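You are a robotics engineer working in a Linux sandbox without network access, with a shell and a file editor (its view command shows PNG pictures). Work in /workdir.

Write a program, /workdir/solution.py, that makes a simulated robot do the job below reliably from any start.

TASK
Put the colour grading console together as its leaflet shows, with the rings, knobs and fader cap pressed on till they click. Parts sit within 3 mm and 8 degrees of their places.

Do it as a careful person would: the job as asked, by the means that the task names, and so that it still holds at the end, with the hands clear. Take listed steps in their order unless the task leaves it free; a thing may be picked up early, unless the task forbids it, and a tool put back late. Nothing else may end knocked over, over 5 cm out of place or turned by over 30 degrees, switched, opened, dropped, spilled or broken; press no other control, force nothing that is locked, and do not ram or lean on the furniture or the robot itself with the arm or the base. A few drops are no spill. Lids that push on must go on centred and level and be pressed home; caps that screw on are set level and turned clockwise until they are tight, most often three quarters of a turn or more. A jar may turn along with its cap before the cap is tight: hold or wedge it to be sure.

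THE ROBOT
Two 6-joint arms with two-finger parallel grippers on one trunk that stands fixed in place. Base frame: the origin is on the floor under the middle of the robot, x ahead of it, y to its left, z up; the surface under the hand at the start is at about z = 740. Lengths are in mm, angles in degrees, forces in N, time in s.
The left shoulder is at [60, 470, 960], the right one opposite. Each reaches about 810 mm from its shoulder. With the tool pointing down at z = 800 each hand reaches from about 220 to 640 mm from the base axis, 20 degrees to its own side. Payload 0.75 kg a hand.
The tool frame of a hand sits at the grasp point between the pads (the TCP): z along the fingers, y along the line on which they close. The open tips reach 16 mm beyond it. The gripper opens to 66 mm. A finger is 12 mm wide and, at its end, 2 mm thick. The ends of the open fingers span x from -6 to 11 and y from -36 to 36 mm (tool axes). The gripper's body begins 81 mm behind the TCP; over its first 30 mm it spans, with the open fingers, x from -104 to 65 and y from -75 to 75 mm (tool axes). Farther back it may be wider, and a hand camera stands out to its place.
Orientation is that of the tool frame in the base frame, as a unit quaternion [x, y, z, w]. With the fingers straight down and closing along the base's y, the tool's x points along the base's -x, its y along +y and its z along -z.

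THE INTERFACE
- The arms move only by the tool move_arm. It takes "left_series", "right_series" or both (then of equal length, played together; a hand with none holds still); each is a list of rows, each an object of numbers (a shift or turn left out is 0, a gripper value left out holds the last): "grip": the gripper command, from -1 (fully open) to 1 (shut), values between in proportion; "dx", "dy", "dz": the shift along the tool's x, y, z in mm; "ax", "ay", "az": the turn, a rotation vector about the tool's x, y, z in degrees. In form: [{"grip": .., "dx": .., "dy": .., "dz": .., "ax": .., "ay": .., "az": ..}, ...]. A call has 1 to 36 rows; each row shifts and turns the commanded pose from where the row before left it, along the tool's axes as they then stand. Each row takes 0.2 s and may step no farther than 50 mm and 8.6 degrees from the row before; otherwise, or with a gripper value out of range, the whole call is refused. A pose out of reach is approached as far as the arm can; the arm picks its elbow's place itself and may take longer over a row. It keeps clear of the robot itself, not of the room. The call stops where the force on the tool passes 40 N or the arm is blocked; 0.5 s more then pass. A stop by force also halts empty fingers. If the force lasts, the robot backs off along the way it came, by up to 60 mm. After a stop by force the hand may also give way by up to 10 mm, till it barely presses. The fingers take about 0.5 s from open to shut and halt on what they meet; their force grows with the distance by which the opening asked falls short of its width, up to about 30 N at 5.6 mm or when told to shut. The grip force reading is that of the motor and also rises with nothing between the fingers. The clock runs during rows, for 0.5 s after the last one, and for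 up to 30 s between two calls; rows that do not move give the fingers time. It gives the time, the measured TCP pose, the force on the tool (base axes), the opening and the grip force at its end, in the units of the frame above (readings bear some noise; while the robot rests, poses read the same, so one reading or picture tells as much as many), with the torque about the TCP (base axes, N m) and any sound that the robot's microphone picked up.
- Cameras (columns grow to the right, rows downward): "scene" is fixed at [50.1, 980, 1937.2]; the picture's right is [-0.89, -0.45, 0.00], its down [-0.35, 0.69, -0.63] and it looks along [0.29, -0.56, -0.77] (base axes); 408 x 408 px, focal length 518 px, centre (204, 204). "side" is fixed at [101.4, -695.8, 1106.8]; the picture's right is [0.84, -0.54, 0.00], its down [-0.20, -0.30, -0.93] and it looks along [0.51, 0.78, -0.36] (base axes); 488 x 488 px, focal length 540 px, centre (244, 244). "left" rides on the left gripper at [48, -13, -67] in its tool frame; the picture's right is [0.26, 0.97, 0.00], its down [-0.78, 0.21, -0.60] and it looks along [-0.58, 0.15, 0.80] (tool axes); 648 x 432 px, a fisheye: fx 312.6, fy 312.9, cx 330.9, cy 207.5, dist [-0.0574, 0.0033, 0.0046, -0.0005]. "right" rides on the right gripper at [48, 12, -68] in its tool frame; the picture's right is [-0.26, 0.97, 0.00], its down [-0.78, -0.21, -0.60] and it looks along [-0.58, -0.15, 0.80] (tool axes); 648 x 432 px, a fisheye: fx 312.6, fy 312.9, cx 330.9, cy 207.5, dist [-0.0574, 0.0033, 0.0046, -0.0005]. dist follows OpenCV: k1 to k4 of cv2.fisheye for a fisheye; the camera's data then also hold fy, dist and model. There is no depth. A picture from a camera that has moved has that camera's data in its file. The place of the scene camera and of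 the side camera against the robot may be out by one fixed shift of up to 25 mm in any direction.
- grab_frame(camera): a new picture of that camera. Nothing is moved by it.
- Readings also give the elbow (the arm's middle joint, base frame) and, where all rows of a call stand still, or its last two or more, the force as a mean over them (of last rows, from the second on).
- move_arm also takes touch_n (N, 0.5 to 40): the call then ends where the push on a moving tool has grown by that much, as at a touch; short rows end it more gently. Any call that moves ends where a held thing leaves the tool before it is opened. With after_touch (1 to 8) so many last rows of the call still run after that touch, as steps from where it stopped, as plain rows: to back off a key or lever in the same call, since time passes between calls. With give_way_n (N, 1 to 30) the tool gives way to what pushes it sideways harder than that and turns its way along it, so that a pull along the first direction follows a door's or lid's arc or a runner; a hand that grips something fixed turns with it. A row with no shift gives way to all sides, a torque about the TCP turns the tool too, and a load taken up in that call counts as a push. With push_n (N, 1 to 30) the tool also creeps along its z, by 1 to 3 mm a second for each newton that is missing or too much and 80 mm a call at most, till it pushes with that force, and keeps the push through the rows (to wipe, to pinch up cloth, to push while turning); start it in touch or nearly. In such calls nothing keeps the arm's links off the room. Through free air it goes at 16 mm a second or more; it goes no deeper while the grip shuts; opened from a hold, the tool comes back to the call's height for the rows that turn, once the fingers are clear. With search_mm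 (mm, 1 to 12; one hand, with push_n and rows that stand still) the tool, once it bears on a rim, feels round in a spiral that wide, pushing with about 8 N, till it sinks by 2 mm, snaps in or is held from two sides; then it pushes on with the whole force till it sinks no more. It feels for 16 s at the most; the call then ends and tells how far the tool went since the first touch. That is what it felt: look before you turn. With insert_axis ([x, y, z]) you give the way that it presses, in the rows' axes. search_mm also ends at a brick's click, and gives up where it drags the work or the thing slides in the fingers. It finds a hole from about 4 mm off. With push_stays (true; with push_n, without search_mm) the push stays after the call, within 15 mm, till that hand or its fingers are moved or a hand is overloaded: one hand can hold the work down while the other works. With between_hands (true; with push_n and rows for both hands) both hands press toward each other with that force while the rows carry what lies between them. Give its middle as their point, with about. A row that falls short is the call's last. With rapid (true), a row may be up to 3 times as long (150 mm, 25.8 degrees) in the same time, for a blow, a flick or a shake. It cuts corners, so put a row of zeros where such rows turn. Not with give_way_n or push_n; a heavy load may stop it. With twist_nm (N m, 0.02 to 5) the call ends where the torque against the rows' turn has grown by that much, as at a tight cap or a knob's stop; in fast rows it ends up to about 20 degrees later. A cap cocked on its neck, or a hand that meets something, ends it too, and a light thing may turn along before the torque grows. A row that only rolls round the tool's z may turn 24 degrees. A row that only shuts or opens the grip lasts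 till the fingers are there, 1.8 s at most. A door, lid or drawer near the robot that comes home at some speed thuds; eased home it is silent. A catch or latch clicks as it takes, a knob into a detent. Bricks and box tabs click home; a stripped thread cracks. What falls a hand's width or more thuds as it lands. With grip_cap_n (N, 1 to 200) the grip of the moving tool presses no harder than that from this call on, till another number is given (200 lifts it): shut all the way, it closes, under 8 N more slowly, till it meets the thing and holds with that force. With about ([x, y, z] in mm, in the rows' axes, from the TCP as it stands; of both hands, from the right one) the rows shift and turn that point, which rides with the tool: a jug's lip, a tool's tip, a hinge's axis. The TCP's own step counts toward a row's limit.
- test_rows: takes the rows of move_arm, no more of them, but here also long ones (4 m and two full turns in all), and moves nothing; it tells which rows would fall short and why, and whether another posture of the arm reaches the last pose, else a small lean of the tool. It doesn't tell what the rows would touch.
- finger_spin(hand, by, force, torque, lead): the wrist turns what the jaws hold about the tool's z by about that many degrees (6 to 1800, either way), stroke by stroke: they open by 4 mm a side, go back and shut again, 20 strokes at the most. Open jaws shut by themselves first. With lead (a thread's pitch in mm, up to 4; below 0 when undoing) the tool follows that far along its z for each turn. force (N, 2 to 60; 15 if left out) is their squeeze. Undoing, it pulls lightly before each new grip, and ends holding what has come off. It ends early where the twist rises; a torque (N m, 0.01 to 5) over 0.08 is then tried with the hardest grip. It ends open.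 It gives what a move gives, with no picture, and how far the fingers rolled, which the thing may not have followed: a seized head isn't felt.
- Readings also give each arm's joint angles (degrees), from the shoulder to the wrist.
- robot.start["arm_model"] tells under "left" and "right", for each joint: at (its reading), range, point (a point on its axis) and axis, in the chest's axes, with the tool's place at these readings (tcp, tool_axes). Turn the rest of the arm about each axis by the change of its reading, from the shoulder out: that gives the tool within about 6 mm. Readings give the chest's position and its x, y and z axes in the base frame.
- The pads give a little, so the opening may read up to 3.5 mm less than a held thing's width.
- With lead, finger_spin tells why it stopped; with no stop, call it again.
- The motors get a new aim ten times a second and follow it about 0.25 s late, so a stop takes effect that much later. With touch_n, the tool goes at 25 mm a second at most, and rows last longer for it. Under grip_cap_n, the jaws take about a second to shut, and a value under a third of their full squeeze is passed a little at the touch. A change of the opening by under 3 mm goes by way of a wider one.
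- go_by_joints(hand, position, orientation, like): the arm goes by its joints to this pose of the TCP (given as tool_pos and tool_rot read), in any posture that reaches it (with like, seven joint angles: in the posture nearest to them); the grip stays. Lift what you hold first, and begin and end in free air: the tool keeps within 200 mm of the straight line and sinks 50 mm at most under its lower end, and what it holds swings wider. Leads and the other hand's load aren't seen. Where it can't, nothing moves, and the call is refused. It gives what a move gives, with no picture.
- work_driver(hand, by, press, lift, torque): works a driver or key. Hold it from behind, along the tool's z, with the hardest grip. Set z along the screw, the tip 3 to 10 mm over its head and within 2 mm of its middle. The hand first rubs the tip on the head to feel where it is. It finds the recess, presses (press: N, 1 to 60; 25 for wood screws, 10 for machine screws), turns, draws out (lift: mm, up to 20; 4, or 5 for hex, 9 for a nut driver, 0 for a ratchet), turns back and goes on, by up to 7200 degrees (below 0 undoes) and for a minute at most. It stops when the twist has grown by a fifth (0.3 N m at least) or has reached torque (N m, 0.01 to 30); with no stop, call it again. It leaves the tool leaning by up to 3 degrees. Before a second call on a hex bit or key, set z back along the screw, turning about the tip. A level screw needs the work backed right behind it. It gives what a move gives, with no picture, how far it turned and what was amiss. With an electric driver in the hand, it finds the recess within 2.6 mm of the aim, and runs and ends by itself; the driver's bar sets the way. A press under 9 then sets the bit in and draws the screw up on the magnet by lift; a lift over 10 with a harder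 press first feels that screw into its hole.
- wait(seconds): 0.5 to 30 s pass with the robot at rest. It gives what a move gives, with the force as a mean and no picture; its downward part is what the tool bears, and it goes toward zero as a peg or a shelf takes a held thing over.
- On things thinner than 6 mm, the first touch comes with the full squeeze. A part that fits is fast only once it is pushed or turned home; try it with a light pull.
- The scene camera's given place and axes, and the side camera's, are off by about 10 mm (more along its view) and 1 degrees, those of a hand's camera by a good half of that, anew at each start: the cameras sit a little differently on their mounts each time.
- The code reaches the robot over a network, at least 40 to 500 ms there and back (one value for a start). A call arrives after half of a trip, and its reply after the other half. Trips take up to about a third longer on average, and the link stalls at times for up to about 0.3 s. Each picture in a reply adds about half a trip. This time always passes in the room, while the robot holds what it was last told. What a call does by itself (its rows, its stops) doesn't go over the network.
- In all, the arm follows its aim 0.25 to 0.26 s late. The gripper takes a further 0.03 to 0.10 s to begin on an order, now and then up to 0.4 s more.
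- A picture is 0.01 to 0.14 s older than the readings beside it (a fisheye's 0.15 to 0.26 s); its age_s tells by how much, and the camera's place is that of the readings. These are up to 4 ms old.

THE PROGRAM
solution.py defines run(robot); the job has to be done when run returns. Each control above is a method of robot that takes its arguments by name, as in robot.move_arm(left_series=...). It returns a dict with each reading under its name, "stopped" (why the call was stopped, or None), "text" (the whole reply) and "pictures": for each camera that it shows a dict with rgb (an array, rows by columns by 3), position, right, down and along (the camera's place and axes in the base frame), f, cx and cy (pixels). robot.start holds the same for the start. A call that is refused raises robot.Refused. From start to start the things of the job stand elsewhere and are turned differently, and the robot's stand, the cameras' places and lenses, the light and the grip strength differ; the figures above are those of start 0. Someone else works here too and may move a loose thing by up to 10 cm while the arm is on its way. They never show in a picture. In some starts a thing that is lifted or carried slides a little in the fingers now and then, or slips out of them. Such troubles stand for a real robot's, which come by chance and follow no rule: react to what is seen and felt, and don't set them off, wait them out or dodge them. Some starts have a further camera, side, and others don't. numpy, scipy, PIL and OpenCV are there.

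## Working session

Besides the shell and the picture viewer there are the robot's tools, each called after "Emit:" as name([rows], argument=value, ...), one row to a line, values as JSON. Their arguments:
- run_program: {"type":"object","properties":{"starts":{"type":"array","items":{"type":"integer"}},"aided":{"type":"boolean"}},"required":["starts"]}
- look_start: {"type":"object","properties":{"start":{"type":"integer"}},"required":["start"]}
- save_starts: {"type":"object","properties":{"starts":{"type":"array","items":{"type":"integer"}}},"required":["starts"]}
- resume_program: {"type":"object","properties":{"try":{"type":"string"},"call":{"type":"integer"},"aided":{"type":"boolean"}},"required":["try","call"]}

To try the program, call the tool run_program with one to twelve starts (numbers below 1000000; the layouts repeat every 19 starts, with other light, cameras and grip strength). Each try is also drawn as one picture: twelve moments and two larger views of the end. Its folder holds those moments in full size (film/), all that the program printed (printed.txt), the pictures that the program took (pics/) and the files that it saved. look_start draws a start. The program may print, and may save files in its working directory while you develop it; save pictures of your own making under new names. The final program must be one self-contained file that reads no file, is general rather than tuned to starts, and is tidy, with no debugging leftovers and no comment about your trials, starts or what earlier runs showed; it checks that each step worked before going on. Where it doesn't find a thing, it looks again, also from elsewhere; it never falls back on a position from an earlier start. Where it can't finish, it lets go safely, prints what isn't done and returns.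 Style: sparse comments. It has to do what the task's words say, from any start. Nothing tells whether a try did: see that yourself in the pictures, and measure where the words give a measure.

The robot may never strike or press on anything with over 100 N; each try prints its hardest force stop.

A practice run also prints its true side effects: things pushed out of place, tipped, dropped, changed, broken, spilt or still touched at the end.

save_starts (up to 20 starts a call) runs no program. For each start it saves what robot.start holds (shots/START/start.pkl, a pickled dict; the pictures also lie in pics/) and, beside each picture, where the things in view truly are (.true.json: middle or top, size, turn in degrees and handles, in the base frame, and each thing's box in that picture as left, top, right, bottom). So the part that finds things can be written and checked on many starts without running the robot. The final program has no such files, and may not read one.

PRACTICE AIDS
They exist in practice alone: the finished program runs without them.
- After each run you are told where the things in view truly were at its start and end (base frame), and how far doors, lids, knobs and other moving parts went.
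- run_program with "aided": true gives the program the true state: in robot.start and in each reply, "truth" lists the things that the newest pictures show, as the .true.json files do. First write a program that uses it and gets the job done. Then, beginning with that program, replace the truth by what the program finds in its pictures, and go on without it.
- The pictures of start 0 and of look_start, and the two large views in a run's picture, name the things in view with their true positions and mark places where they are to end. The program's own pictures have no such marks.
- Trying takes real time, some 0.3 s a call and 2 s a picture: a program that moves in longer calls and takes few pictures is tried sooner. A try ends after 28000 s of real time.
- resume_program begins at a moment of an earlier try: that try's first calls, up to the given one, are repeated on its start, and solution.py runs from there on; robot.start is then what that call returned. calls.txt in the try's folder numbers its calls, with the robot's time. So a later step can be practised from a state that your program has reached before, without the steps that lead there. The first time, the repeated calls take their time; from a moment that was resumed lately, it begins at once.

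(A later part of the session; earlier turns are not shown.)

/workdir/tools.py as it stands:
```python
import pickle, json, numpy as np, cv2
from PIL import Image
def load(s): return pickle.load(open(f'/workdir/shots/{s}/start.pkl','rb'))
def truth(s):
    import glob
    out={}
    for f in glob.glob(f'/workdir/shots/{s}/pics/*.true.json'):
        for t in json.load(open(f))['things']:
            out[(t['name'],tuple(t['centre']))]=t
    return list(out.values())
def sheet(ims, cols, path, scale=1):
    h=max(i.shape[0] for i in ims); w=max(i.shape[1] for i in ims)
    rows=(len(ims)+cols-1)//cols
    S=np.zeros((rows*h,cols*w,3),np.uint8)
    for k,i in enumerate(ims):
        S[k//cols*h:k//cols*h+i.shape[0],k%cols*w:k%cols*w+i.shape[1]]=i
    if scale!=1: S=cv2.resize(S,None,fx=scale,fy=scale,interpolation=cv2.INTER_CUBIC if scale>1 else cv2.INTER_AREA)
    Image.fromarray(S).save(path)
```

View /workdir/tmp/a.png

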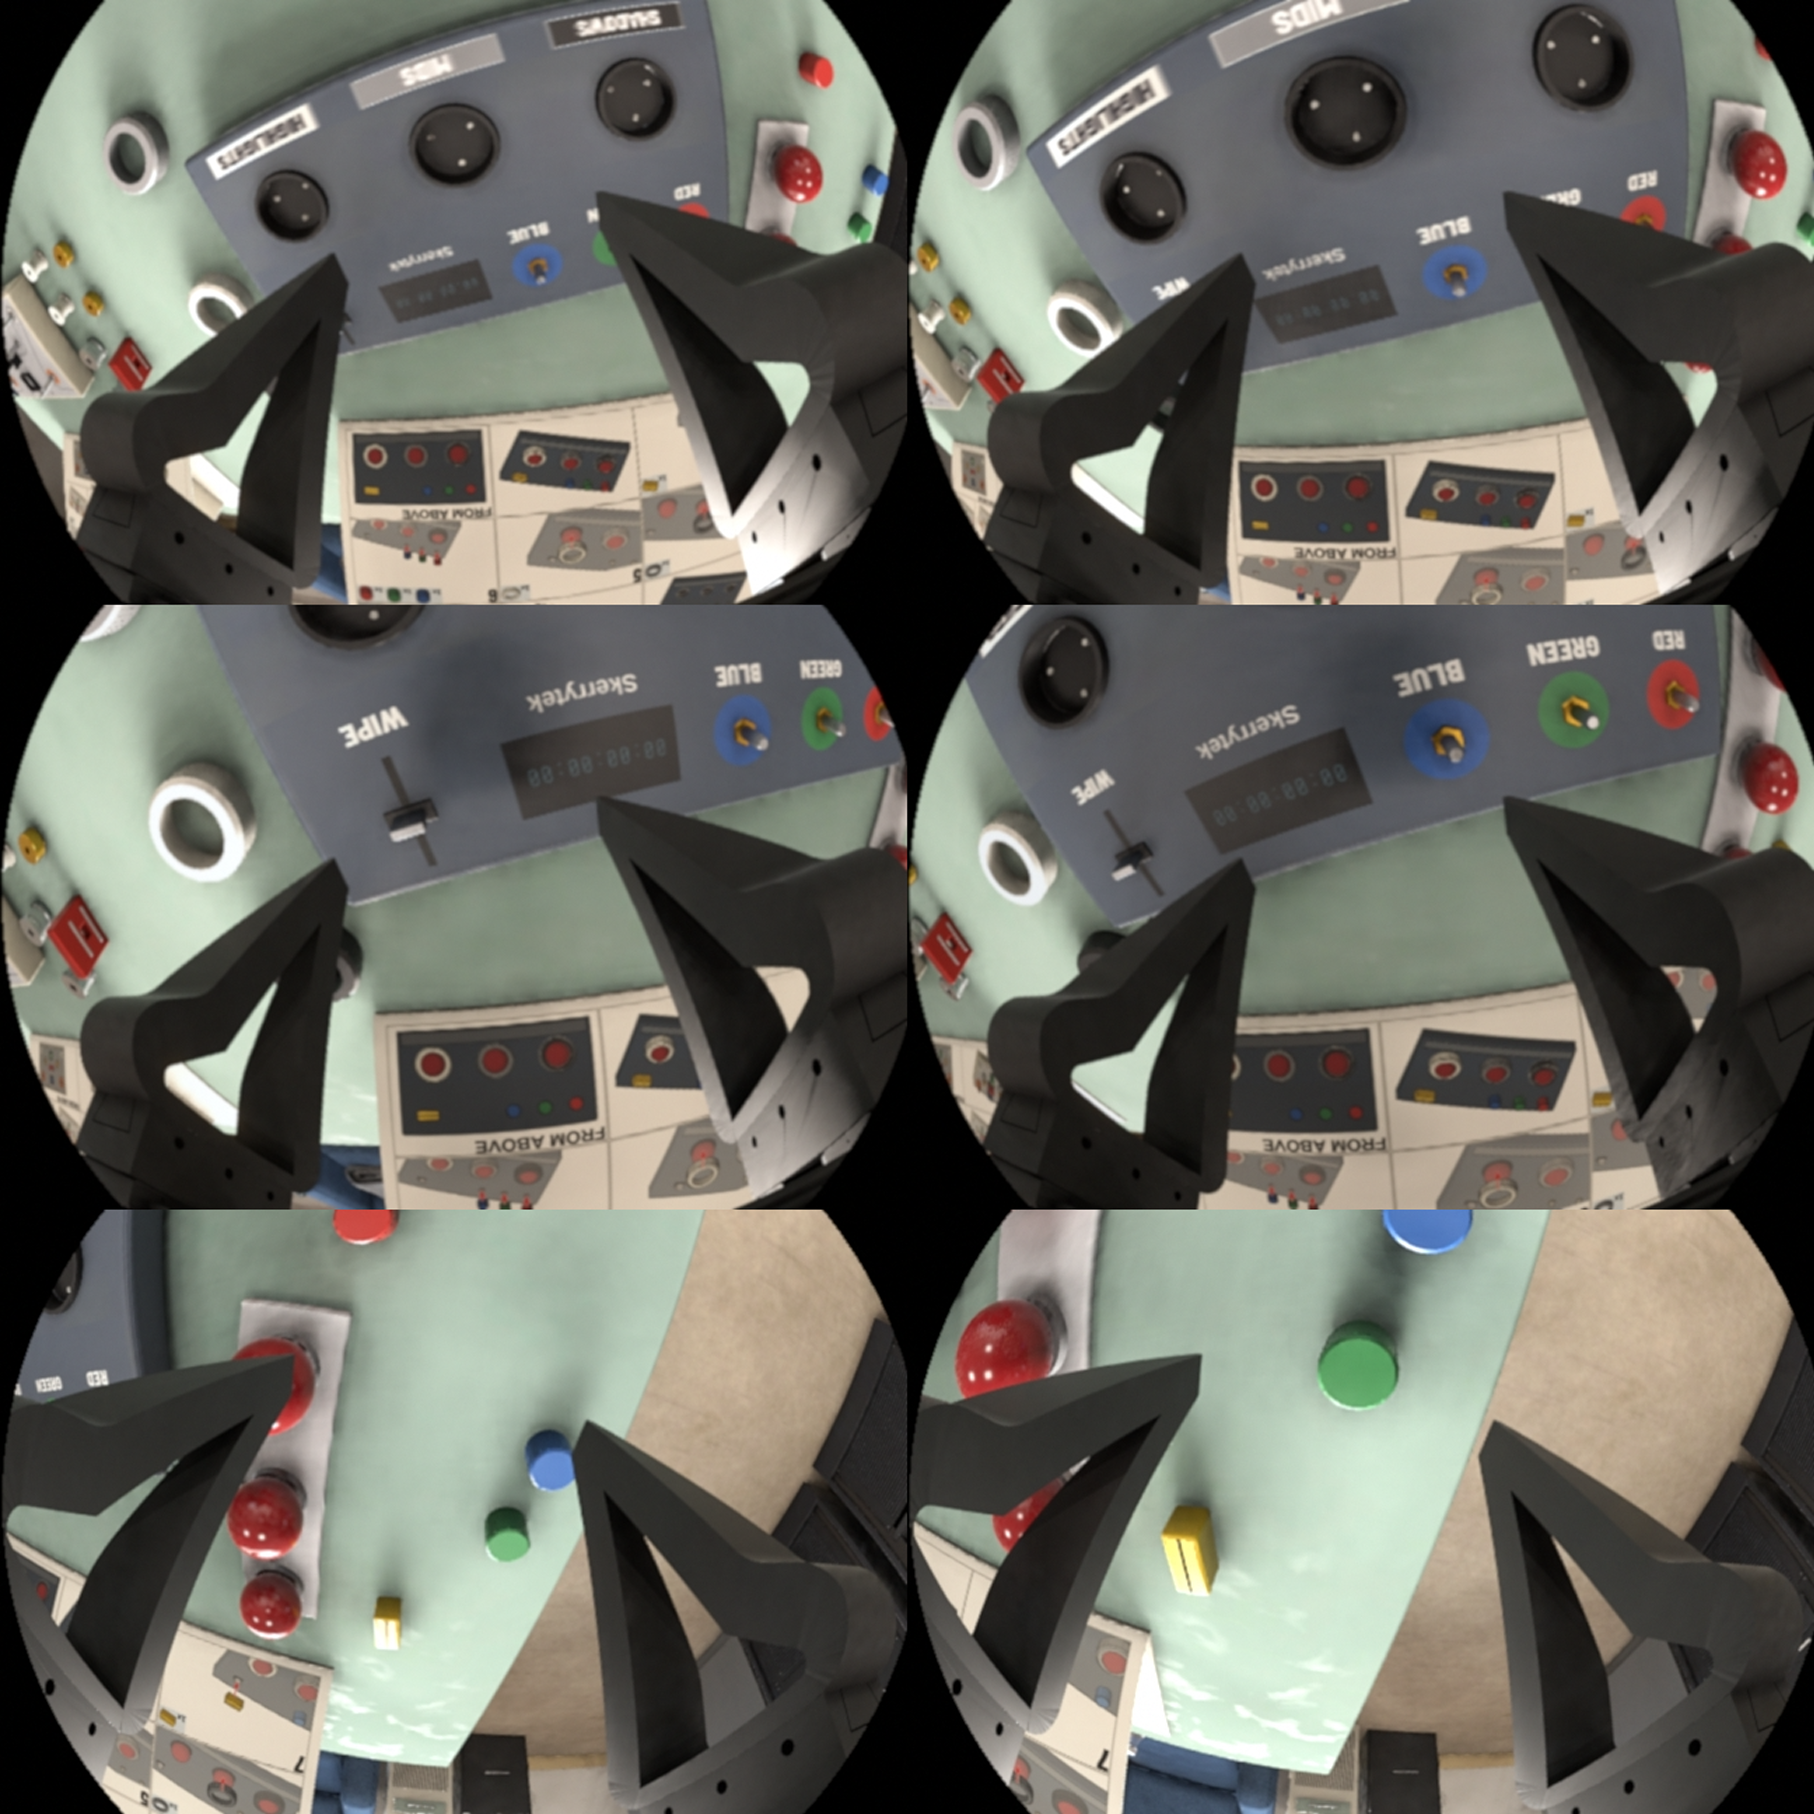

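```bash
cd /workdir; cat > base.py <<'E'
import numpy as np, pickle
from scipy.spatial.transform import Rotation as Rot
DOWN=np.diag([-1.,1,-1])
SH={'left':np.array([60,470,960.]),'right':np.array([60,-470,960.])}
def pose(r,h): return np.array(r[h+'_tool_pos'],float), Rot.from_quat(r[h+'_tool_rot']).as_matrix()
def ori(head,tilt,side=0): return Rot.from_euler('ZYX',[head,-tilt,side],degrees=True).as_matrix()@DOWN
def radial(h,p): return float(np.degrees(np.arctan2(p[1]-SH[h][1],p[0]-SH[h][0])))
def stretch(h,p,R): return np.linalg.norm(p-200*R[:,2]-SH[h])
def rows_to(p0,R0,p1,R1,step=40,astep=7):
    rv=Rot.from_matrix(R0.T@R1).as_rotvec()
    n=max(1,int(np.ceil(max(np.linalg.norm(p1-p0)/step,np.degrees(np.linalg.norm(rv))/astep))))
    rows=[];R=R0
    for i in range(n):
        d=R.T@(p1-p0)/n;a=np.degrees(rv)/n
        rows.append(dict(dx=d[0],dy=d[1],dz=d[2],ax=a[0],ay=a[1],az=a[2]))
        R=R@Rot.from_rotvec(rv/n).as_matrix()
    return [{k:float(v) for k,v in r.items()} for r in rows]
class Bot:
    def __init__(s,robot):
        s.robot=robot; s.r=robot.start; s.cmd={h:pose(s.r,h) for h in SH}; s.log=[]
        s.truth=robot.start.get('truth')
    def show(s,h,tag=''):
        r=s.r;p,R=pose(r,h);c=s.cmd[h]
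        print(tag,'t%.1f'%r['time'],h[0],p,'err',(p-c[0]).round(1),np.degrees(Rot.from_matrix(R@c[1].T).as_rotvec()).round(1),'F',r[h+'_ft_force'],'op',r[h+'_opening'],r[h+'_finger_force'],r['stopped'],[l for l in r['text'].split('\n') if not l.startswith(('left','right','chest','time'))])
    def rows(s,h,rows,**k):
        s.r=s.robot.move_arm(**{h+'_series':rows},**k); return s.r
    def move(s,h,p,R=None,step=40,settle=0,grip=None,**k):
        p=np.array(p,float); R=s.cmd[h][1] if R is None else R
        rows=rows_to(*s.cmd[h],p,R,step)+[{}]*settle
        if grip is not None: rows[0]=dict(rows[0],grip=grip)
        for i in range(0,len(rows),36):
            s.rows(h,rows[i:i+36],**k)
            if s.r['stopped']: break
        s.cmd[h]=(p,R); s.show(h)
        if s.r['stopped']: s.cmd[h]=pose(s.r,h)
    def joints(s,h,p,R,like=None):
        k={} if like is None else dict(like=like)
        s.r=s.robot.go_by_joints(hand=h,position=[float(x) for x in p],orientation=[float(x) for x in Rot.from_matrix(R).as_quat()],**k)
        s.cmd[h]=(np.array(p,float),R); s.show(h,'J'); print('   ',s.r[h+'_joint angles'])
    def grip(s,h,g,n=3,**k):
        s.rows(h,[{'grip':g}]*n,**k); s.show(h,'G')
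    def pic(s,h,cam=None,tag=''):
        s.r=s.robot.wait(seconds=0.5)
        g=s.robot.grab_frame(camera=cam or h); c=g['pictures'][cam or h]
        s.log.append(dict(hand=h,cam=cam or h,pic=c,r={k:v for k,v in s.r.items() if k not in('pictures',)},cmd=s.cmd[h],tag=tag,truth=g.get('truth')))
        return c
    def save(s): pickle.dump(dict(log=s.log,truth=s.truth,model=s.robot.start.get('arm_model')),open('log.pkl','wb'))
    def thing(s,name): return [t for t in s.truth if name in t['name']]
E
cat > e1.py <<'E'
def run(robot):
    b=Bot(robot); rng=np.random.default_rng(1)
    con=b.thing('console')[0]; C=np.array(con['centre']); 
    PARK={'left':([330,520,1020],DOWN),'right':([330,-480,1020],DOWN)}
    b.move('left',*PARK['left']); b.move('right',*PARK['right'])
    for h in ('right','left'):
        sg=1 if h=='left' else -1
        b.move(h,[400,sg*150+C[1]+50,930],ori(-sg*40,10))
        for g in (-1,0,1,-1):
            b.grip(h,g,5); b.pic(h,tag='grip')
        for flip in (0,1):
            if flip:
                p=np.array([400,sg*150+C[1]+50,950]); b.move(h,p,ori(radial(h,p),5))
                for a in (60,120,160): b.move(h,p,ori(radial(h,p)+sg*a,0))
            n=0
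            while n<10:
                p=C+[rng.uniform(-120,70) if not flip else rng.uniform(-40,100),rng.uniform(-150,150),rng.uniform(80,140)]
                tilt=rng.uniform(0,38); hd=radial(h,p)+(rng.uniform(-25,25) if not flip else sg*rng.uniform(140,165))
                R=ori(hd,-tilt if flip else tilt)
                if stretch(h,p,R)>596: continue
                n+=1
                b.move(h,p,R); b.pic(h,tag='flip' if flip else 'norm'); print(b.r[h+'_joint angles'])
        b.pic(h,'side'); b.pic(h,'scene')
        p=np.array([400,sg*150+C[1]+50,950])
        for a in (150,80,0): b.move(h,p,ori(radial(h,p)+sg*a,0))
        b.move(h,*PARK[h])
    b.save()
E
cat base.py e1.py > solution.py
```

```text
(no output)
```

Emit:
run_program(starts=[0,1,5], aided=true)

```text
start 0: the program ran to its end; ended at 193 s after 172 calls; force stops 0; side effects: none; picture: runs/003_start0/film.png
truly, at the start (base frame, mm): grading console case middle [488.0, -100.0, 763.0], turned -84.0 degrees; trackball middle [504.0, 117.0, 765.0], turned -93.0 degrees; trackball middle [574.0, 113.0, 765.0], turned -93.0 degrees; trackball middle [644.0, 109.0, 765.0], turned -93.0 degrees; black trackball ring middle [636.0, -288.0, 749.0], turned 94.0 degrees; grey trackball ring middle [399.0, -315.0, 749.0], turned 110.0 degrees; white trackball ring middle [539.0, -309.0, 749.0], turned 102.0 degrees; red trim knob middle [434.0, 145.0, 749.0], turned 115.0 degrees; green trim knob middle [571.0, 234.0, 749.0], turned 87.0 degrees; blue trim knob middle [523.0, 242.0, 749.0], turned 87.0 degrees; yellow fader cap middle [658.0, 182.0, 749.0], turned 6.0 degrees; brass thumb nut middle [440.0, -475.0, 747.0], turned 90.0 degrees; brass thumb nut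 middle [500.0, -475.0, 747.0], turned 90.0 degrees; red film gate middle [575.0, -468.0, 760.0], turned -5.0 degrees; white guide roller middle [433.0, -540.0, 752.0], turned -90.0 degrees; white guide roller middle [491.0, -540.0, 752.0], turned -90.0 degrees
truly, at the end (base frame, mm): grading console case middle [488.0, -100.0, 763.0], turned -84.0 degrees; trackball middle [504.0, 117.0, 765.0], turned -93.0 degrees; trackball middle [574.0, 113.0, 765.0], turned -93.0 degrees; trackball middle [644.0, 109.0, 765.0], turned -93.0 degrees; black trackball ring middle [636.0, -288.0, 749.0], turned 94.0 degrees; grey trackball ring middle [399.0, -315.0, 749.0], turned 110.0 degrees; white trackball ring middle [539.0, -309.0, 749.0], turned 102.0 degrees; red trim knob middle [434.0, 145.0, 749.0], turned 115.0 degrees; green trim knob middle [571.0, 234.0, 749.0], turned 87.0 degrees; blue trim knob middle [523.0, 242.0, 749.0], turned 87.0 degrees; yellow fader cap middle [658.0, 182.0, 749.0], turned 6.0 degrees; white guide roller middle [433.0, -540.0, 752.0], turned -90.0 degrees; brass thumb nut middle [440.0, -475.0, 747.0], turned 90.0 degrees; white guide roller middle [491.0, -540.0, 752.0], turned -90.0 degrees; brass thumb nut middle [500.0, -475.0, 747.0], turned 90.0 degrees; steel sprocket middle [556.0, -540.0, 752.0], turned -65.0 degrees
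 [ 2.6  0.3 -0.5] F [-8.9, 15.7, -1.9] op 66.2 0.3 None []
[60.2, 58.4, 0.0, 42.1, 2.6, 48.4, -6.9]
 t147.1 l [400.3  98.6 927.6] err [  0.3  -1.4 -22.4] [ 2.2  0.5 -0.5] F [12.3, -13.7, -1.5] op 66.2 0.1 None []
 t149.5 l [398.6 103.3 944.6] err [-1.4  3.3 -5.4] [ 1.1 -0.5 -0.6] F [-12.5, 13.6, -2.5] op 66.2 0.1 None []
 t152.1 l [399.9 102.2 944.7] err [-0.1  2.2 -5.3] [ 1.3 -0.4 -0.7] F [-7.5, 7.2, 0.0] op 66.2 0.1 None []
 t154.0 l [400.2 101.8 944.6] err [ 0.2  1.8 -5.4] [ 1.2 -0.4 -0.2] F [-7.9, 7.7, -1.6] op 66.2 0.1 None []
 t155.3 l [459.8  30.9 873.6] err [ 0.3  2.9 -6.7] [ 1.4 -0.3  0.1] F [-17.5, 19.2, -2.1] op 66.2 0.0 None []
[47.2, 57.9, 0.0, 31.5, 1.6, 88.1, 142.1]
 t158.1 l [526.6  45.  839.5] err [ -2.   5. -31.] [ 3.3  1.7 -0.2] F [21.2, -15.0, -3.9] op 66.2 0.0 None []
[35.9, 52.4, 0.0, 53.3, 25.1, 56.8, 124.2]
 t160.9 l [489.4  27.3 867.4] err [ 2.5  3.5 -6.5] [ 1.2 -0.3 -0.1] F [-18.9, 18.9, -0.4] op 66.2 0.1 None []
[44.0, 59.0, 0.0, 30.9, 6.0, 81.9, 141.3]
 t163.6 l [496.8  37.2 861.3] err [ -1.2   3.7 -30.4] [ 3.1  1.1 -0.4] F [16.8, -12.8, -3.7] op 66.2 0.0 None []
[37.5, 43.5, 0.0, 68.0, 31.9, 47.1, 119.8]
 t165.9 l [478.3  51.8 859.9] err [  0.9   4.3 -26.7] [2.3 1.2 0.4] F [16.4, -11.7, -4.3] op 66.2 0.0 None []
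[37.7, 40.8, 0.0, 71.9, 29.4, 49.7, 118.2]
 t168.2 l [471.1  31.3 846.1] err [-0.2  6.6 -6.3] [ 1.5 -0.  -0.1] F [-13.6, 11.6, 2.1] op 66.2 0.1 None []
[41.6, 43.2, 0.0, 69.2, 22.2, 47.4, 129.7]
 t170.8 l [546.7  42.7 882.3] err [-1.3  3.4 -6.5] [ 1.4 -0.3 -0.5] F [-20.0, 15.2, -0.7] op 66.2 0.0 None []
[38.1, 50.8, 0.0, 47.2, 11.9, 58.6, 150.0]
 t173.2 l [504.4  18.2 855.4] err [ 5.6  3.4 -0. ] [ 0.6 -0.7  0. ] F [2.4, -0.9, 3.7] op 66.2 0.1 None []
[43.2, 51.5, 0.0, 49.8, 8.7, 59.2, 153.1]
 t175.4 l [511.8  16.7 859.1] err [ 3.   5.4 -6.9] [ 1.2 -0.6 -0.1] F [-18.5, 17.9, 0.5] op 66.2 0.0 None []
[43.6, 55.7, 0.0, 40.2, 5.3, 66.5, 159.5]
 t178.2 l [481.2 -23.8 839.3] err [  0.6   8.5 -32.7] [3.1 1.1 0.5] F [21.2, -19.7, -3.5] op 66.2 0.1 None []
[44.8, 55.7, 0.0, 46.2, 18.8, 57.5, 136.8]
 t184.0 l [401.8 100.7 927.5] err [  1.8   0.7 -22.5] [ 2.1  0.6 -0.2] F [14.8, -14.5, -0.2] op 66.2 0.0 None []
 t186.9 l [399.8 102.8 929.3] err [ -0.2   2.8 -20.7] [2.7 0.9 0.2] F [4.6, -5.1, -1.6] op 66.2 0.0 None []
 t189.9 l [400.3 101.9 930. ] err [  0.3   1.9 -20. ] [2.5 0.6 0.4] F [8.3, -8.6, 0.3] op 66.2 0.0 None []
 t192.8 l [ 331.6  517.  1013.9] err [ 1.6 -3.  -6.1] [ 0.3  0.9 -0.1] F [5.1, 0.6, -4.1] op 66.2 0.1 None []

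start 1: the program ran to its end; ended at 254 s after 172 calls; force stops 0; side effects: none; picture: runs/003_start1/film.png
truly, at the start (base frame, mm): grading console case middle [481.0, -88.0, 763.0], turned -100.0 degrees; trackball middle [388.0, 125.0, 765.0], turned -92.0 degrees; trackball middle [458.0, 122.0, 765.0], turned -92.0 degrees; trackball middle [528.0, 120.0, 765.0], turned -92.0 degrees; black trackball ring middle [624.0, -304.0, 749.0], turned 98.0 degrees; grey trackball ring middle [412.0, -320.0, 749.0], turned 111.0 degrees; white trackball ring middle [544.0, -337.0, 749.0], turned 88.0 degrees; red trim knob middle [527.0, 234.0, 749.0], turned 53.0 degrees; green trim knob middle [622.0, 129.0, 749.0], turned 106.0 degrees; blue trim knob middle [445.0, 199.0, 749.0], turned 87.0 degrees; yellow fader cap middle [690.0, 153.0, 749.0], turned -23.0 degrees; ball rest middle [458.0, 122.0, 744.0], turned -92.0 degrees
truly, at the end (base frame, mm): grading console case middle [481.0, -88.0, 763.0], turned -100.0 degrees; trackball middle [388.0, 125.0, 765.0], turned -92.0 degrees; trackball middle [458.0, 122.0, 765.0], turned -92.0 degrees; trackball middle [528.0, 120.0, 765.0], turned -92.0 degrees; black trackball ring middle [624.0, -304.0, 749.0], turned 98.0 degrees; grey trackball ring middle [412.0, -320.0, 749.0], turned 111.0 degrees; white trackball ring middle [544.0, -337.0, 749.0], turned 88.0 degrees; red trim knob middle [527.0, 234.0, 749.0], turned 53.0 degrees; green trim knob middle [622.0, 129.0, 749.0], turned 106.0 degrees; blue trim knob middle [445.0, 199.0, 749.0], turned 87.0 degrees; yellow fader cap middle [690.0, 153.0, 749.0], turned -23.0 degrees; brass thumb nut middle [440.0, -475.0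, 747.0], turned 90.0 degrees; white guide roller middle [433.0, -540.0, 752.0], turned -90.0 degrees; white guide roller middle [491.0, -540.0, 752.0], turned -90.0 degrees; brass thumb nut middle [500.0, -475.0, 747.0], turned 90.0 degrees; steel sprocket middle [556.0, -540.0, 752.0], turned -65.0 degrees
 -0.2  0.1] F [-17.6, 16.5, -0.5] op 65.9 0.1 None []
[43.8, 53.3, 0.0, 42.3, 20.0, 53.6, -36.0]
 t193.6 l [404.4 109.4 938.4] err [  4.4  -2.6 -11.6] [ 0.3  0.7 -0.1] F [13.1, -12.9, -0.9] op 65.9 0.0 None []
 t196.3 l [398.9 111.9 954.5] err [-1.1 -0.1  4.5] [-0.3 -0.4 -0.7] F [-11.9, 13.0, -3.5] op 65.9 0.1 None []
 t199.2 l [399.8 111.6 954.7] err [-0.2 -0.4  4.7] [-0.3 -0.2 -0.2] F [-3.5, 3.6, 1.1] op 65.9 0.1 None []
 t201.3 l [400.5 111.3 954.4] err [ 0.5 -0.7  4.4] [-0.4 -0.4 -0.7] F [-4.2, 3.1, 1.2] op 65.9 0.0 None []
 t202.9 l [452.8  42.4 885.5] err [0.3 2.4 5.2] [-0.3 -0.4  0.2] F [-16.5, 15.4, -2.1] op 65.9 0.0 None []
[46.5, 50.2, 0.0, 44.1, 2.8, 81.5, 141.4]
 t206.8 l [518.2  51.7 848.1] err [ -3.4  -0.3 -22.4] [ 1.5  1.4 -0.6] F [20.2, -13.3, -4.5] op 65.9 0.0 None []
[35.4, 48.3, 0.0, 60.2, 28.0, 53.4, 121.3]
 t210.4 l [481.   35.2 879.1] err [ 1.1 -0.6  5.2] [-0.8 -0.4 -0.1] F [-18.7, 16.7, -1.2] op 65.9 0.0 None []
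[43.5, 51.4, 0.0, 43.6, 7.5, 75.2, 140.5]
 t214.3 l [488.6  44.3 874.1] err [ -2.4  -1.2 -17.6] [ 1.3  1.6 -0.7] F [17.2, -12.5, -3.1] op 65.9 0.1 None []
[36.9, 40.0, 0.0, 72.5, 35.3, 46.1, 117.2]
 t218.0 l [507.9 -45.2 873. ] err [0.2 1.  7. ] [-0.4 -0.2 -0.1] F [-17.2, 16.5, 0.6] op 65.9 0.1 None []
[43.0, 56.9, 0.0, 41.4, 26.9, 52.6, 132.9]
 t221.6 l [468.8  57.6 872.3] err [ -1.6  -1.9 -14.3] [ 0.8  0.9 -0.1] F [14.6, -11.5, -3.4] op 65.9 0.1 None []
[37.3, 37.1, 0.0, 76.9, 32.2, 48.1, 115.5]
 t225.1 l [463.1  38.3 859.1] err [-1.2  1.6  6.7] [-0.6  0.1 -0.2] F [-11.5, 10.7, 1.8] op 65.9 0.0 None []
[41.0, 39.5, 0.0, 74.2, 25.3, 45.4, 127.0]
 t228.8 l [539.9  48.3 895.1] err [-1.1 -3.   6.3] [-0.4 -0.3 -0.3] F [-18.2, 12.6, -1.1] op 65.9 0.1 None []
[37.7, 46.9, 0.0, 52.6, 13.7, 56.3, 149.1]
 t232.3 l [496.1  24.9 865.1] err [ 4.3 -1.9  9.7] [-0.9 -0.8  0.1] F [-0.3, 0.1, 3.5] op 65.9 0.1 None []
[43.0, 47.2, 0.0, 56.6, 9.9, 55.9, 152.5]
 t235.8 l [572.4  21.8 855.1] err [ 1.3 -2.2  4. ] [ 0.1 -0.2  0. ] F [-19.5, 15.6, -0.5] op 65.9 0.1 None []
[37.4, 61.2, 0.0, 33.7, 15.5, 58.5, 147.9]
 t244.3 l [405.4 111.7 937.6] err [  5.4  -0.3 -12.4] [ 0.3  0.6 -0. ] F [13.8, -12.8, -0.3] op 65.9 0.1 None []
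 t247.4 l [399.8 111.9 938.5] err [ -0.2  -0.1 -11.5] [1.  0.8 0.4] F [9.3, -9.6, -0.8] op 65.9 0.0 None []
 t250.8 l [399.  111.6 938.9] err [ -1.   -0.4 -11.1] [0.8 1.  0.3] F [13.3, -14.1, 1.0] op 65.9 0.1 None []
 t254.0 l [ 333.3  520.9 1013.8] err [ 3.3  0.9 -6.2] [-1.1  0.9 -0.5] F [7.5, -0.5, -1.9] op 65.9 0.0 None []

start 5: the program ran to its end; ended at 184 s after 172 calls; force stops 0; side effects: none; picture: runs/003_start5/film.png
truly, at the start (base frame, mm): grading console case middle [504.0, -76.0, 763.0], turned -88.0 degrees; trackball middle [457.0, 127.0, 765.0], turned -88.0 degrees; trackball middle [527.0, 130.0, 765.0], turned -88.0 degrees; trackball middle [597.0, 133.0, 765.0], turned -88.0 degrees; black trackball ring middle [634.0, -309.0, 749.0], turned 70.0 degrees; grey trackball ring middle [446.0, -344.0, 749.0], turned 84.0 degrees; white trackball ring middle [546.0, -346.0, 749.0], turned 97.0 degrees; red trim knob middle [472.0, 226.0, 749.0], turned 86.0 degrees; green trim knob middle [520.0, 203.0, 749.0], turned 68.0 degrees; blue trim knob middle [432.0, 197.0, 749.0], turned 79.0 degrees; yellow fader cap middle [622.0, 220.0, 749.0], turned 1.0 degrees
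truly, at the end (base frame, mm): grading console case middle [504.0, -76.0, 763.0], turned -88.0 degrees; trackball middle [457.0, 127.0, 765.0], turned -88.0 degrees; trackball middle [527.0, 130.0, 765.0], turned -88.0 degrees; trackball middle [597.0, 133.0, 765.0], turned -88.0 degrees; black trackball ring middle [634.0, -309.0, 749.0], turned 70.0 degrees; grey trackball ring middle [446.0, -344.0, 749.0], turned 84.0 degrees; white trackball ring middle [546.0, -346.0, 749.0], turned 97.0 degrees; red trim knob middle [472.0, 226.0, 749.0], turned 86.0 degrees; green trim knob middle [520.0, 203.0, 749.0], turned 68.0 degrees; blue trim knob middle [432.0, 197.0, 749.0], turned 79.0 degrees; yellow fader cap middle [622.0, 220.0, 749.0], turned 1.0 degrees; white guide roller middle [433.0, -540.0, 752.0], turned -90.0 degrees; brass thumb nut middle [440.0, -475.0, 747.0], turned 90.0 degrees; white guide roller middle [491.0, -540.0, 752.0], turned -90.0 degrees; brass thumb nut middle [500.0, -475.0, 747.0], turned 90.0 degrees; steel sprocket middle [556.0, -540.0, 752.0], turned -65.0 degrees
13.3, -17.5, -3.0] op 66.2 0.0 None []
[50.6, 41.4, 0.0, 66.2, 0.5, 70.7, -19.8]
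 t139.1 l [399.5 122.8 930. ] err [ -0.5  -1.2 -20. ] [ 2.1  0.5 -0.5] F [12.0, -13.7, 0.4] op 66.2 0.1 None []
 t141.6 l [398.5 127.  943.8] err [-1.5  3.  -6.2] [ 1.4 -0.3 -0.4] F [-13.2, 13.0, -4.0] op 66.2 0.0 None []
 t144.2 l [399.3 127.1 943.6] err [-0.7  3.1 -6.4] [ 1.3 -0.2 -0.3] F [-11.0, 11.0, -2.7] op 66.2 0.1 None []
 t146.0 l [400.1 126.8 943.6] err [ 0.1  2.8 -6.4] [ 1.2 -0.2 -0.2] F [-8.6, 10.1, -0.9] op 66.2 0.0 None []
 t147.6 l [540.5  69.9 862.5] err [-4.1  5.9 -8. ] [2.  0.5 0.1] F [-17.2, 12.2, 1.0] op 66.2 0.0 None []
[33.3, 48.2, 0.0, 57.3, 25.8, 54.9, 123.3]
 t150.1 l [502.8  52.5 865.3] err [-0.1  4.7 -8.6] [ 1.  -0.1 -0.1] F [-22.4, 19.3, -1.9] op 66.2 0.1 None []
[41.3, 54.9, 0.0, 39.2, 6.3, 77.6, 140.9]
 t152.7 l [512.2  62.1 862.9] err [ -1.8   4.6 -28.8] [ 2.7  1.5 -0.1] F [17.5, -12.5, -4.3] op 66.2 0.0 None []
[34.6, 42.0, 0.0, 70.6, 33.4, 46.1, 118.7]
 t155.3 l [531.1 -28.5 853.9] err [  0.4   5.7 -12.1] [ 1.5  0.2 -0.1] F [-10.4, 9.8, 1.6] op 66.2 0.0 None []
[40.9, 60.3, 0.0, 37.6, 25.1, 54.0, 134.1]
 t158.0 l [492.1  74.5 860.6] err [ -1.3   3.  -26. ] [ 2.1  1.1 -0.2] F [16.3, -11.5, -2.7] op 66.2 0.1 None []
[35.0, 39.6, 0.0, 74.3, 30.3, 48.7, 116.8]
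 t160.4 l [486.2  55.6 843.7] err [-1.1  6.9 -8.7] [ 1.3  0.4 -0.3] F [-14.2, 12.0, 2.0] op 66.2 0.1 None []
[38.8, 42.1, 0.0, 71.7, 23.0, 46.2, 128.7]
 t162.8 l [561.5  65.2 879.4] err [-2.5  1.9 -9.4] [ 1.1 -0.  -0.5] F [-20.7, 14.6, -0.7] op 66.2 0.1 None []
[35.7, 50.1, 0.0, 49.0, 12.2, 57.5, 149.9]
 t165.1 l [516.7  42.  849.9] err [ 1.9  3.2 -5.5] [ 0.9 -0.1  0. ] F [4.9, -5.4, 5.3] op 66.2 0.1 None []
[40.8, 50.0, 0.0, 53.6, 8.8, 57.4, 153.2]
 t167.2 l [524.2  40.6 855.6] err [ -0.6   5.3 -10.4] [ 1.2  0.2 -0.2] F [-19.4, 18.5, -0.2] op 66.2 0.1 None []
[41.1, 53.8, 0.0, 44.6, 5.7, 64.5, 159.4]
 t169.8 l [ 4.961e+02 -7.000e-01  8.388e+02] err [ -0.5   7.6 -33.2] [3.  1.4 0.2] F [21.4, -19.2, -3.2] op 66.2 0.0 None []
[42.3, 53.6, 0.0, 50.6, 19.7, 55.5, 135.8]
 t175.2 l [402.5 123.8 930.3] err [  2.5  -0.2 -19.7] [1.7 0.5 0. ] F [13.9, -13.0, 0.3] op 66.2 0.0 None []
 t178.0 l [400.6 125.5 930.8] err [  0.6   1.5 -19.2] [2.3 0.7 0.7] F [5.4, -4.5, -2.7] op 66.2 0.1 None []
 t181.0 l [400.2 125.4 931. ] err [  0.2   1.4 -19. ] [2.1 0.9 0.3] F [12.5, -12.6, 1.0] op 66.2 0.1 None []
 t184.0 l [ 327.7  519.5 1012.7] err [-2.3 -0.5 -7.3] [0.3 1.4 0. ] F [1.8, -0.4, -7.9] op 66.2 0.1 None []
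```

```bash
cd /workdir
head -52 runs/003_start0/printed.txt | cut -c1-130
```

```text
 t2.0 l [ 334.5  521.9 1018. ] err [ 4.5  1.9 -2. ] [0.3 0.3 0. ] F [11.1, 1.1, 0.5] op 65.8 0.0 None []
 t4.1 r [ 332.3 -479.7 1018.7] err [ 2.3  0.3 -1.3] [ 0.7  0.5 -0.1] F [11.2, -0.1, 3.5] op 66.2 0.1 None []
 t6.3 r [ 396.6 -203.9  934.9] err [-3.4 -3.9  4.9] [-0.   0.2 -0.5] F [-8.8, -7.7, -1.9] op 66.2 0.1 None []
G t8.0 r [ 397.5 -202.7  934.6] err [-2.5 -2.7  4.6] [ 0.   0.1 -0.3] F [-8.9, -7.8, -0.4] op 66.2 0.0 None []
G t11.1 r [ 398.2 -201.9  934.3] err [-1.8 -1.9  4.3] [-0.   0.1 -0.2] F [-9.1, -7.5, -2.1] op 33.0 0.0 None []
G t14.3 r [ 398.9 -201.6  934.7] err [-1.1 -1.6  4.7] [ 0.   0.  -0.2] F [-6.9, -5.4, -0.5] op 0.0 23.3 None []
G t17.7 r [ 399.3 -200.9  934.8] err [-0.7 -0.9  4.8] [ 0.1 -0.1 -0.2] F [-2.8, -2.5, 0.8] op 66.1 0.1 None []
 t21.1 r [464.5  32.  854. ] err [-0.7 -3.1  2.4] [-0.4  0.3 -0.3] F [-9.3, -12.9, 2.5] op 66.1 0.2 None []
[53.3, 45.0, 0.0, 67.3, -12.8, 33.2, 20.1]
 t23.8 r [447.5  -1.9 864.3] err [-0.9 -0.2 -3.3] [-0.5 -0.1  0.6] F [-9.5, -13.3, -2.2] op 66.1 0.0 None []
[53.4, 45.1, 0.0, 59.9, -11.1, 57.1, 30.6]
 t26.4 r [509.1 -88.6 845.7] err [ -2.1  -0.  -17.1] [-1.4  1.3 -0.2] F [13.2, 12.5, -4.6] op 66.1 0.0 None []
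[42.4, 37.7, 0.0, 79.9, -10.7, 35.2, 19.2]
 t29.2 r [ 452.5 -208.4  858.3] err [-1.7  1.4 -8.9] [-0.4  0.4  0.2] F [12.7, 9.1, -3.8] op 66.1 0.1 None []
[34.4, 26.0, 0.0, 93.2, -1.9, 54.6, 13.6]
 t32.6 r [ 510.2 -164.7  877.2] err [-0.4  1.2  5.1] [-0.1 -0.2  0.3] F [-5.6, -2.6, 3.8] op 66.1 0.0 None []
[27.9, 26.2, 0.0, 97.5, 38.8, 28.1, -59.6]
 t35.6 r [505.6 -88.3 862. ] err [-0.1 -0.7  2.4] [ 0.3 -0.1 -0.2] F [-16.2, -13.2, -0.2] op 66.1 0.0 None []
[39.7, 51.0, 0.0, 47.1, 2.5, 76.3, -24.8]
 t38.7 r [ 465.4 -214.3  872. ] err [-0.7  0.9 -8.4] [-0.7  1.1  0.6] F [11.5, 7.2, -2.7] op 66.1 0.1 None []
[30.7, 17.2, 0.0, 109.9, 8.7, 25.2, -14.5]
 t42.0 r [ 540.  -237.5  875.9] err [-2.3  0.6  1.2] [0.3 0.1 0.4] F [-14.0, -6.8, -0.6] op 66.1 0.1 None []
[28.4, 30.7, 0.0, 83.0, -8.8, 50.7, 28.9]
 t45.8 r [464.9 -99.7 892.1] err [ 0.1 -3.   3.9] [-0.  -0.2 -0.5] F [-15.1, -12.4, -1.8] op 66.1 0.1 None []
[41.9, 39.4, 0.0, 62.7, 1.7, 72.4, -16.9]
 t48.9 r [497.  -17.  856.3] err [-0.8 -3.1  1.8] [-0.2  0.5  0.1] F [-12.3, -13.8, 2.1] op 66.1 0.0 None []
[48.8, 44.4, 0.0, 65.8, -13.3, 41.8, 25.7]
 t52.1 r [ 402.8 -195.3  942.3] err [ 2.8  4.7 -7.7] [-0.6  0.5  0.1] F [10.9, 10.2, -0.3] op 66.1 0.0 None []
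 t54.5 r [ 399.1 -200.6  952.5] err [-0.9 -0.6  2.5] [ 0.2 -0.3  0.5] F [-11.6, -8.8, -3.1] op 66.1 0.0 None []
 t57.0 r [ 398.7 -200.   953.2] err [-1.3  0.   3.2] [ 0.3 -0.3  0.6] F [1.5, 1.0, 2.1] op 66.1 0.1 None []
 t58.8 r [ 399.1 -200.2  952.9] err [-0.9 -0.2  2.9] [ 0.4 -0.2  0.5] F [-3.1, -2.3, 0.6] op 66.1 0.1 None []
 t60.7 r [459.1   1.9 897.1] err [-0.3 -4.7  2.4] [-0.7  0.1 -0.1] F [-11.5, -12.4, 0.1] op 66.1 0.1 None []
[44.2, 40.2, 0.0, 66.4, 24.2, 47.8, 133.7]
 t64.0 r [ 483.3 -246.5  872.2] err [-3.1  1.4 -9.5] [-0.2  1.2  0.4] F [12.8, 4.9, -3.4] op 66.1 0.2 None []
[23.1, 18.6, 0.0, 107.0, 21.1, 32.1, 140.7]
 t66.5 r [ 484.5 -189.6  884.2] err [-3.  -4.2  2.8] [ 0.2  0.2 -0.3] F [-10.4, -5.8, 0.9] op 66.1 0.0 None []
[29.5, 20.6, 0.0, 102.4, 21.1, 29.4, 144.4]
 t69.2 r [ 466.9 -108.2  899.3] err [-2.2 -2.9  2.6] [ 0.3 -0.3 -0.2] F [-11.7, -10.2, -1.1] op 66.1 0.2 None []
[38.9, 31.9, 0.0, 76.1, 8.9, 57.7, 148.2]
 t71.8 r [452.2 -49.6 885.4] err [  0.8  -1.6 -12.7] [-1.3  0.9  0.2] F [11.2, 11.2, -1.3] op 66.1 0.1 None []
[43.2, 31.8, 0.0, 82.9, 17.9, 38.5, 146.7]
 t74.6 r [ 539.1 -177.3  891.1] err [-1.3 -1.   2. ] [ 0.6 -0.3  0.2] F [-16.0, -9.7, -1.2] op 66.1 0.0 None []
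[30.2, 40.5, 0.0, 61.3, 3.4, 70.4, 158.5]
 t77.5 r [460.   -5.5 856.3] err [ 3.2 -3.1  3.4] [-0.4 -0.  -0.4] F [-16.9, -17.2, -1.0] op 66.1 0.2 None []
[46.8, 53.2, 0.0, 44.8, 8.3, 70.5, 143.3]
 t80.6 r [ 538.5 -197.1  847.5] err [ -6.3  -0.7 -19.3] [-0.6  2.   0.1] F [-3.0, -2.0, -6.0] op 66.1 0.0 None []
[29.4, 48.6, 0.0, 54.0, 0.5, 79.2, 146.4]
 t83.4 r [ 504.6 -218.6  869.3] err [ -2.4  -0.4 -11.7] [-0.6  1.4  0. ] F [15.7, 8.0, -2.8] op 66.1 0.0 None []
[27.1, 29.2, 0.0, 86.2, 7.6, 52.9, 151.9]
 t85.9 r [ 537.3 -124.   898.2] err [-2.2 -3.4  3.2] [ 0.1  0.1 -0.2] F [-14.3, -8.8, -0.9] op 66.1 0.0 None []
[32.9, 36.7, 0.0, 69.5, 11.7, 51.8, 151.9]
 t91.6 r [ 402.2 -199.   942.3] err [ 2.2  1.  -7.7] [-0.2  0.7 -0.6] F [11.6, 9.9, -1.0] op 66.1 0.1 None []
```

```bash
cd /workdir; cat >> tools.py <<'E'
from scipy.spatial.transform import Rotation as Rot
from scipy.optimize import least_squares
np.set_printoptions(suppress=True,linewidth=170,precision=2)
K=(312.6,312.9,330.9,207.5); D=np.array([-0.0574,0.0033,0.0046,-0.0005])
def proj(P):
    r=np.hypot(P[...,0],P[...,1])+1e-12; t=np.arctan2(r,P[...,2]); t2=t*t
    s=t*(1+t2*(D[0]+t2*(D[1]+t2*(D[2]+t2*D[3]))))/r
    return np.stack([K[0]*s*P[...,0]+K[2],K[1]*s*P[...,1]+K[3]],-1)
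def ray(uv):
    uv=np.asarray(uv,float);x=(uv[...,0]-K[2])/K[0];y=(uv[...,1]-K[3])/K[1];d=np.hypot(x,y)+1e-12;t=d.copy()
    for _ in range(12):
        t2=t*t;t=d/(1+t2*(D[0]+t2*(D[1]+t2*(D[2]+t2*D[3]))))
    return np.stack([np.sin(t)*x/d,np.sin(t)*y/d,np.cos(t)],-1)
def campose(c):
    R=np.stack([c['right'],c['down'],c['along']],1);u,_,v=np.linalg.svd(R);return np.array(c['position'],float),u@v
def runlog(n): 
    import glob
    return pickle.load(open(glob.glob('/workdir/runs/%s*/log.pkl'%n)[0],'rb'))
def conframe(t):
    t=[x for x in t if 'console' in x['name']][0]
    return np.array([t['centre'][0],t['centre'][1],740.]),Rot.from_euler('z',t['yaw'],degrees=True).as_matrix()
def ortho(rgb,p,R,z,x0=-165,x1=165,y0=-100,y1=100,s=3):
    X,Y=np.meshgrid(np.arange(x0,x1,1/s),np.arange(y1,y0,-1/s))
    uv=proj((np.stack([X,Y,np.full_like(X,z)],-1)-p)@R).astype(np.float32)
    return cv2.remap(rgb,uv[...,0],uv[...,1],cv2.INTER_CUBIC)
E
python3 -c "
from tools import *
L=runlog('003_start0');o,Rc=conframe(L['truth'])
ims=[]
for i,e in enumerate(L['log']):
    if e['cam'] in('left','right') and i<26 and i>2:
        im=cv2.resize(e['pic']['rgb'],None,fx=.42,fy=.42,interpolation=cv2.INTER_AREA);cv2.putText(im,str(i),(3,15),0,.5,(255,255,0),1);ims.append(im)
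sheet(ims,5,'tmp/a.png')
"
```

```text
(no output)
```

View /workdir/tmp/a.png

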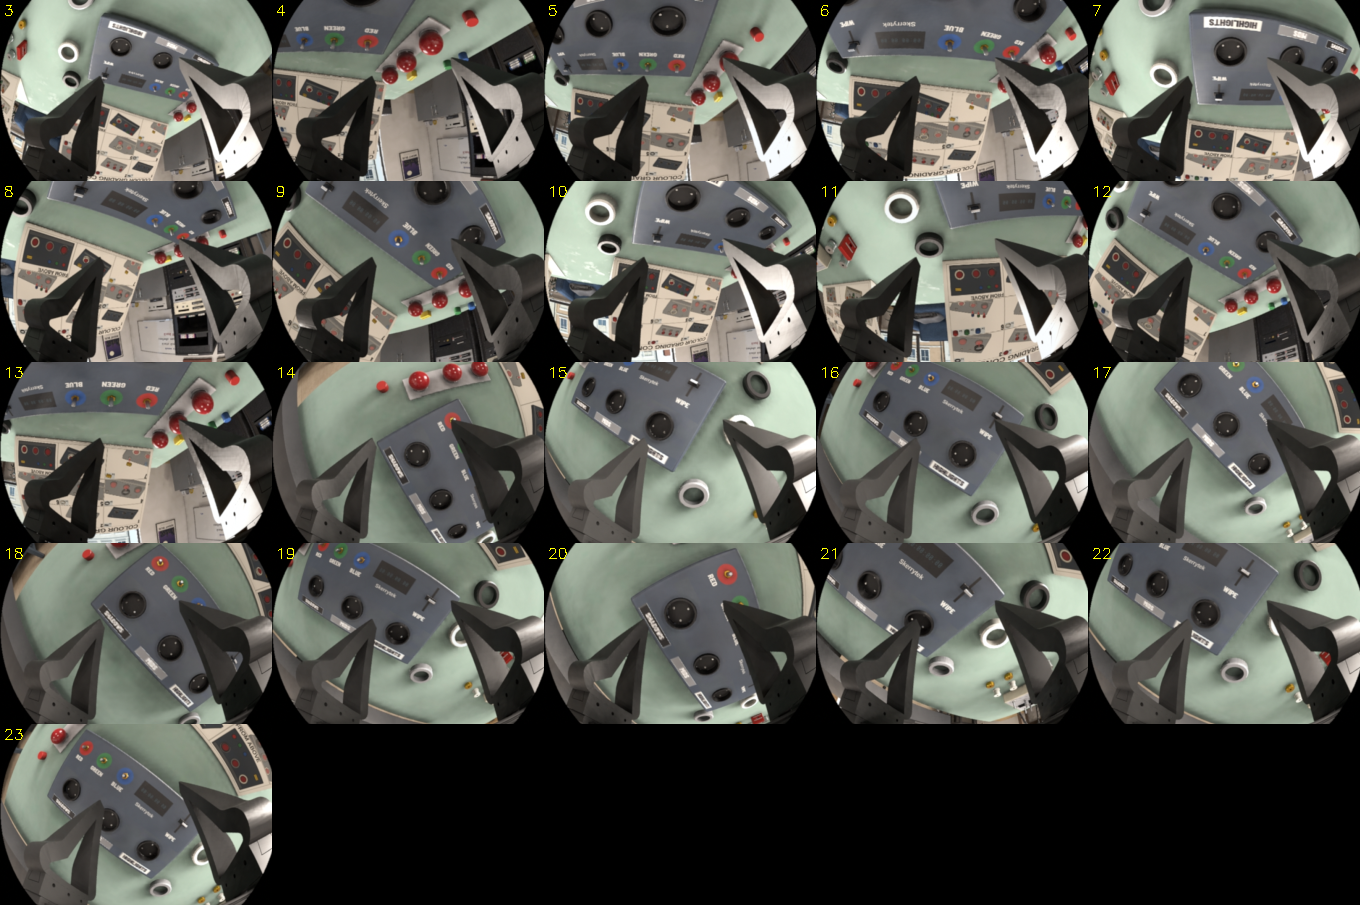

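```bash
cd /workdir; python3 -c "
from tools import *
L=runlog('003_start0');o,Rc=conframe(L['truth'])
ims=[]
for i in (23,16):
    p,R=campose(L['log'][i]['pic']);ims.append(ortho(L['log'][i]['pic']['rgb'],Rc.T@(p-o),Rc.T@R,28,-200,200,-120,120,2.5))
sheet(ims,1,'tmp/a.png')
"
```

```text
(no output)
```

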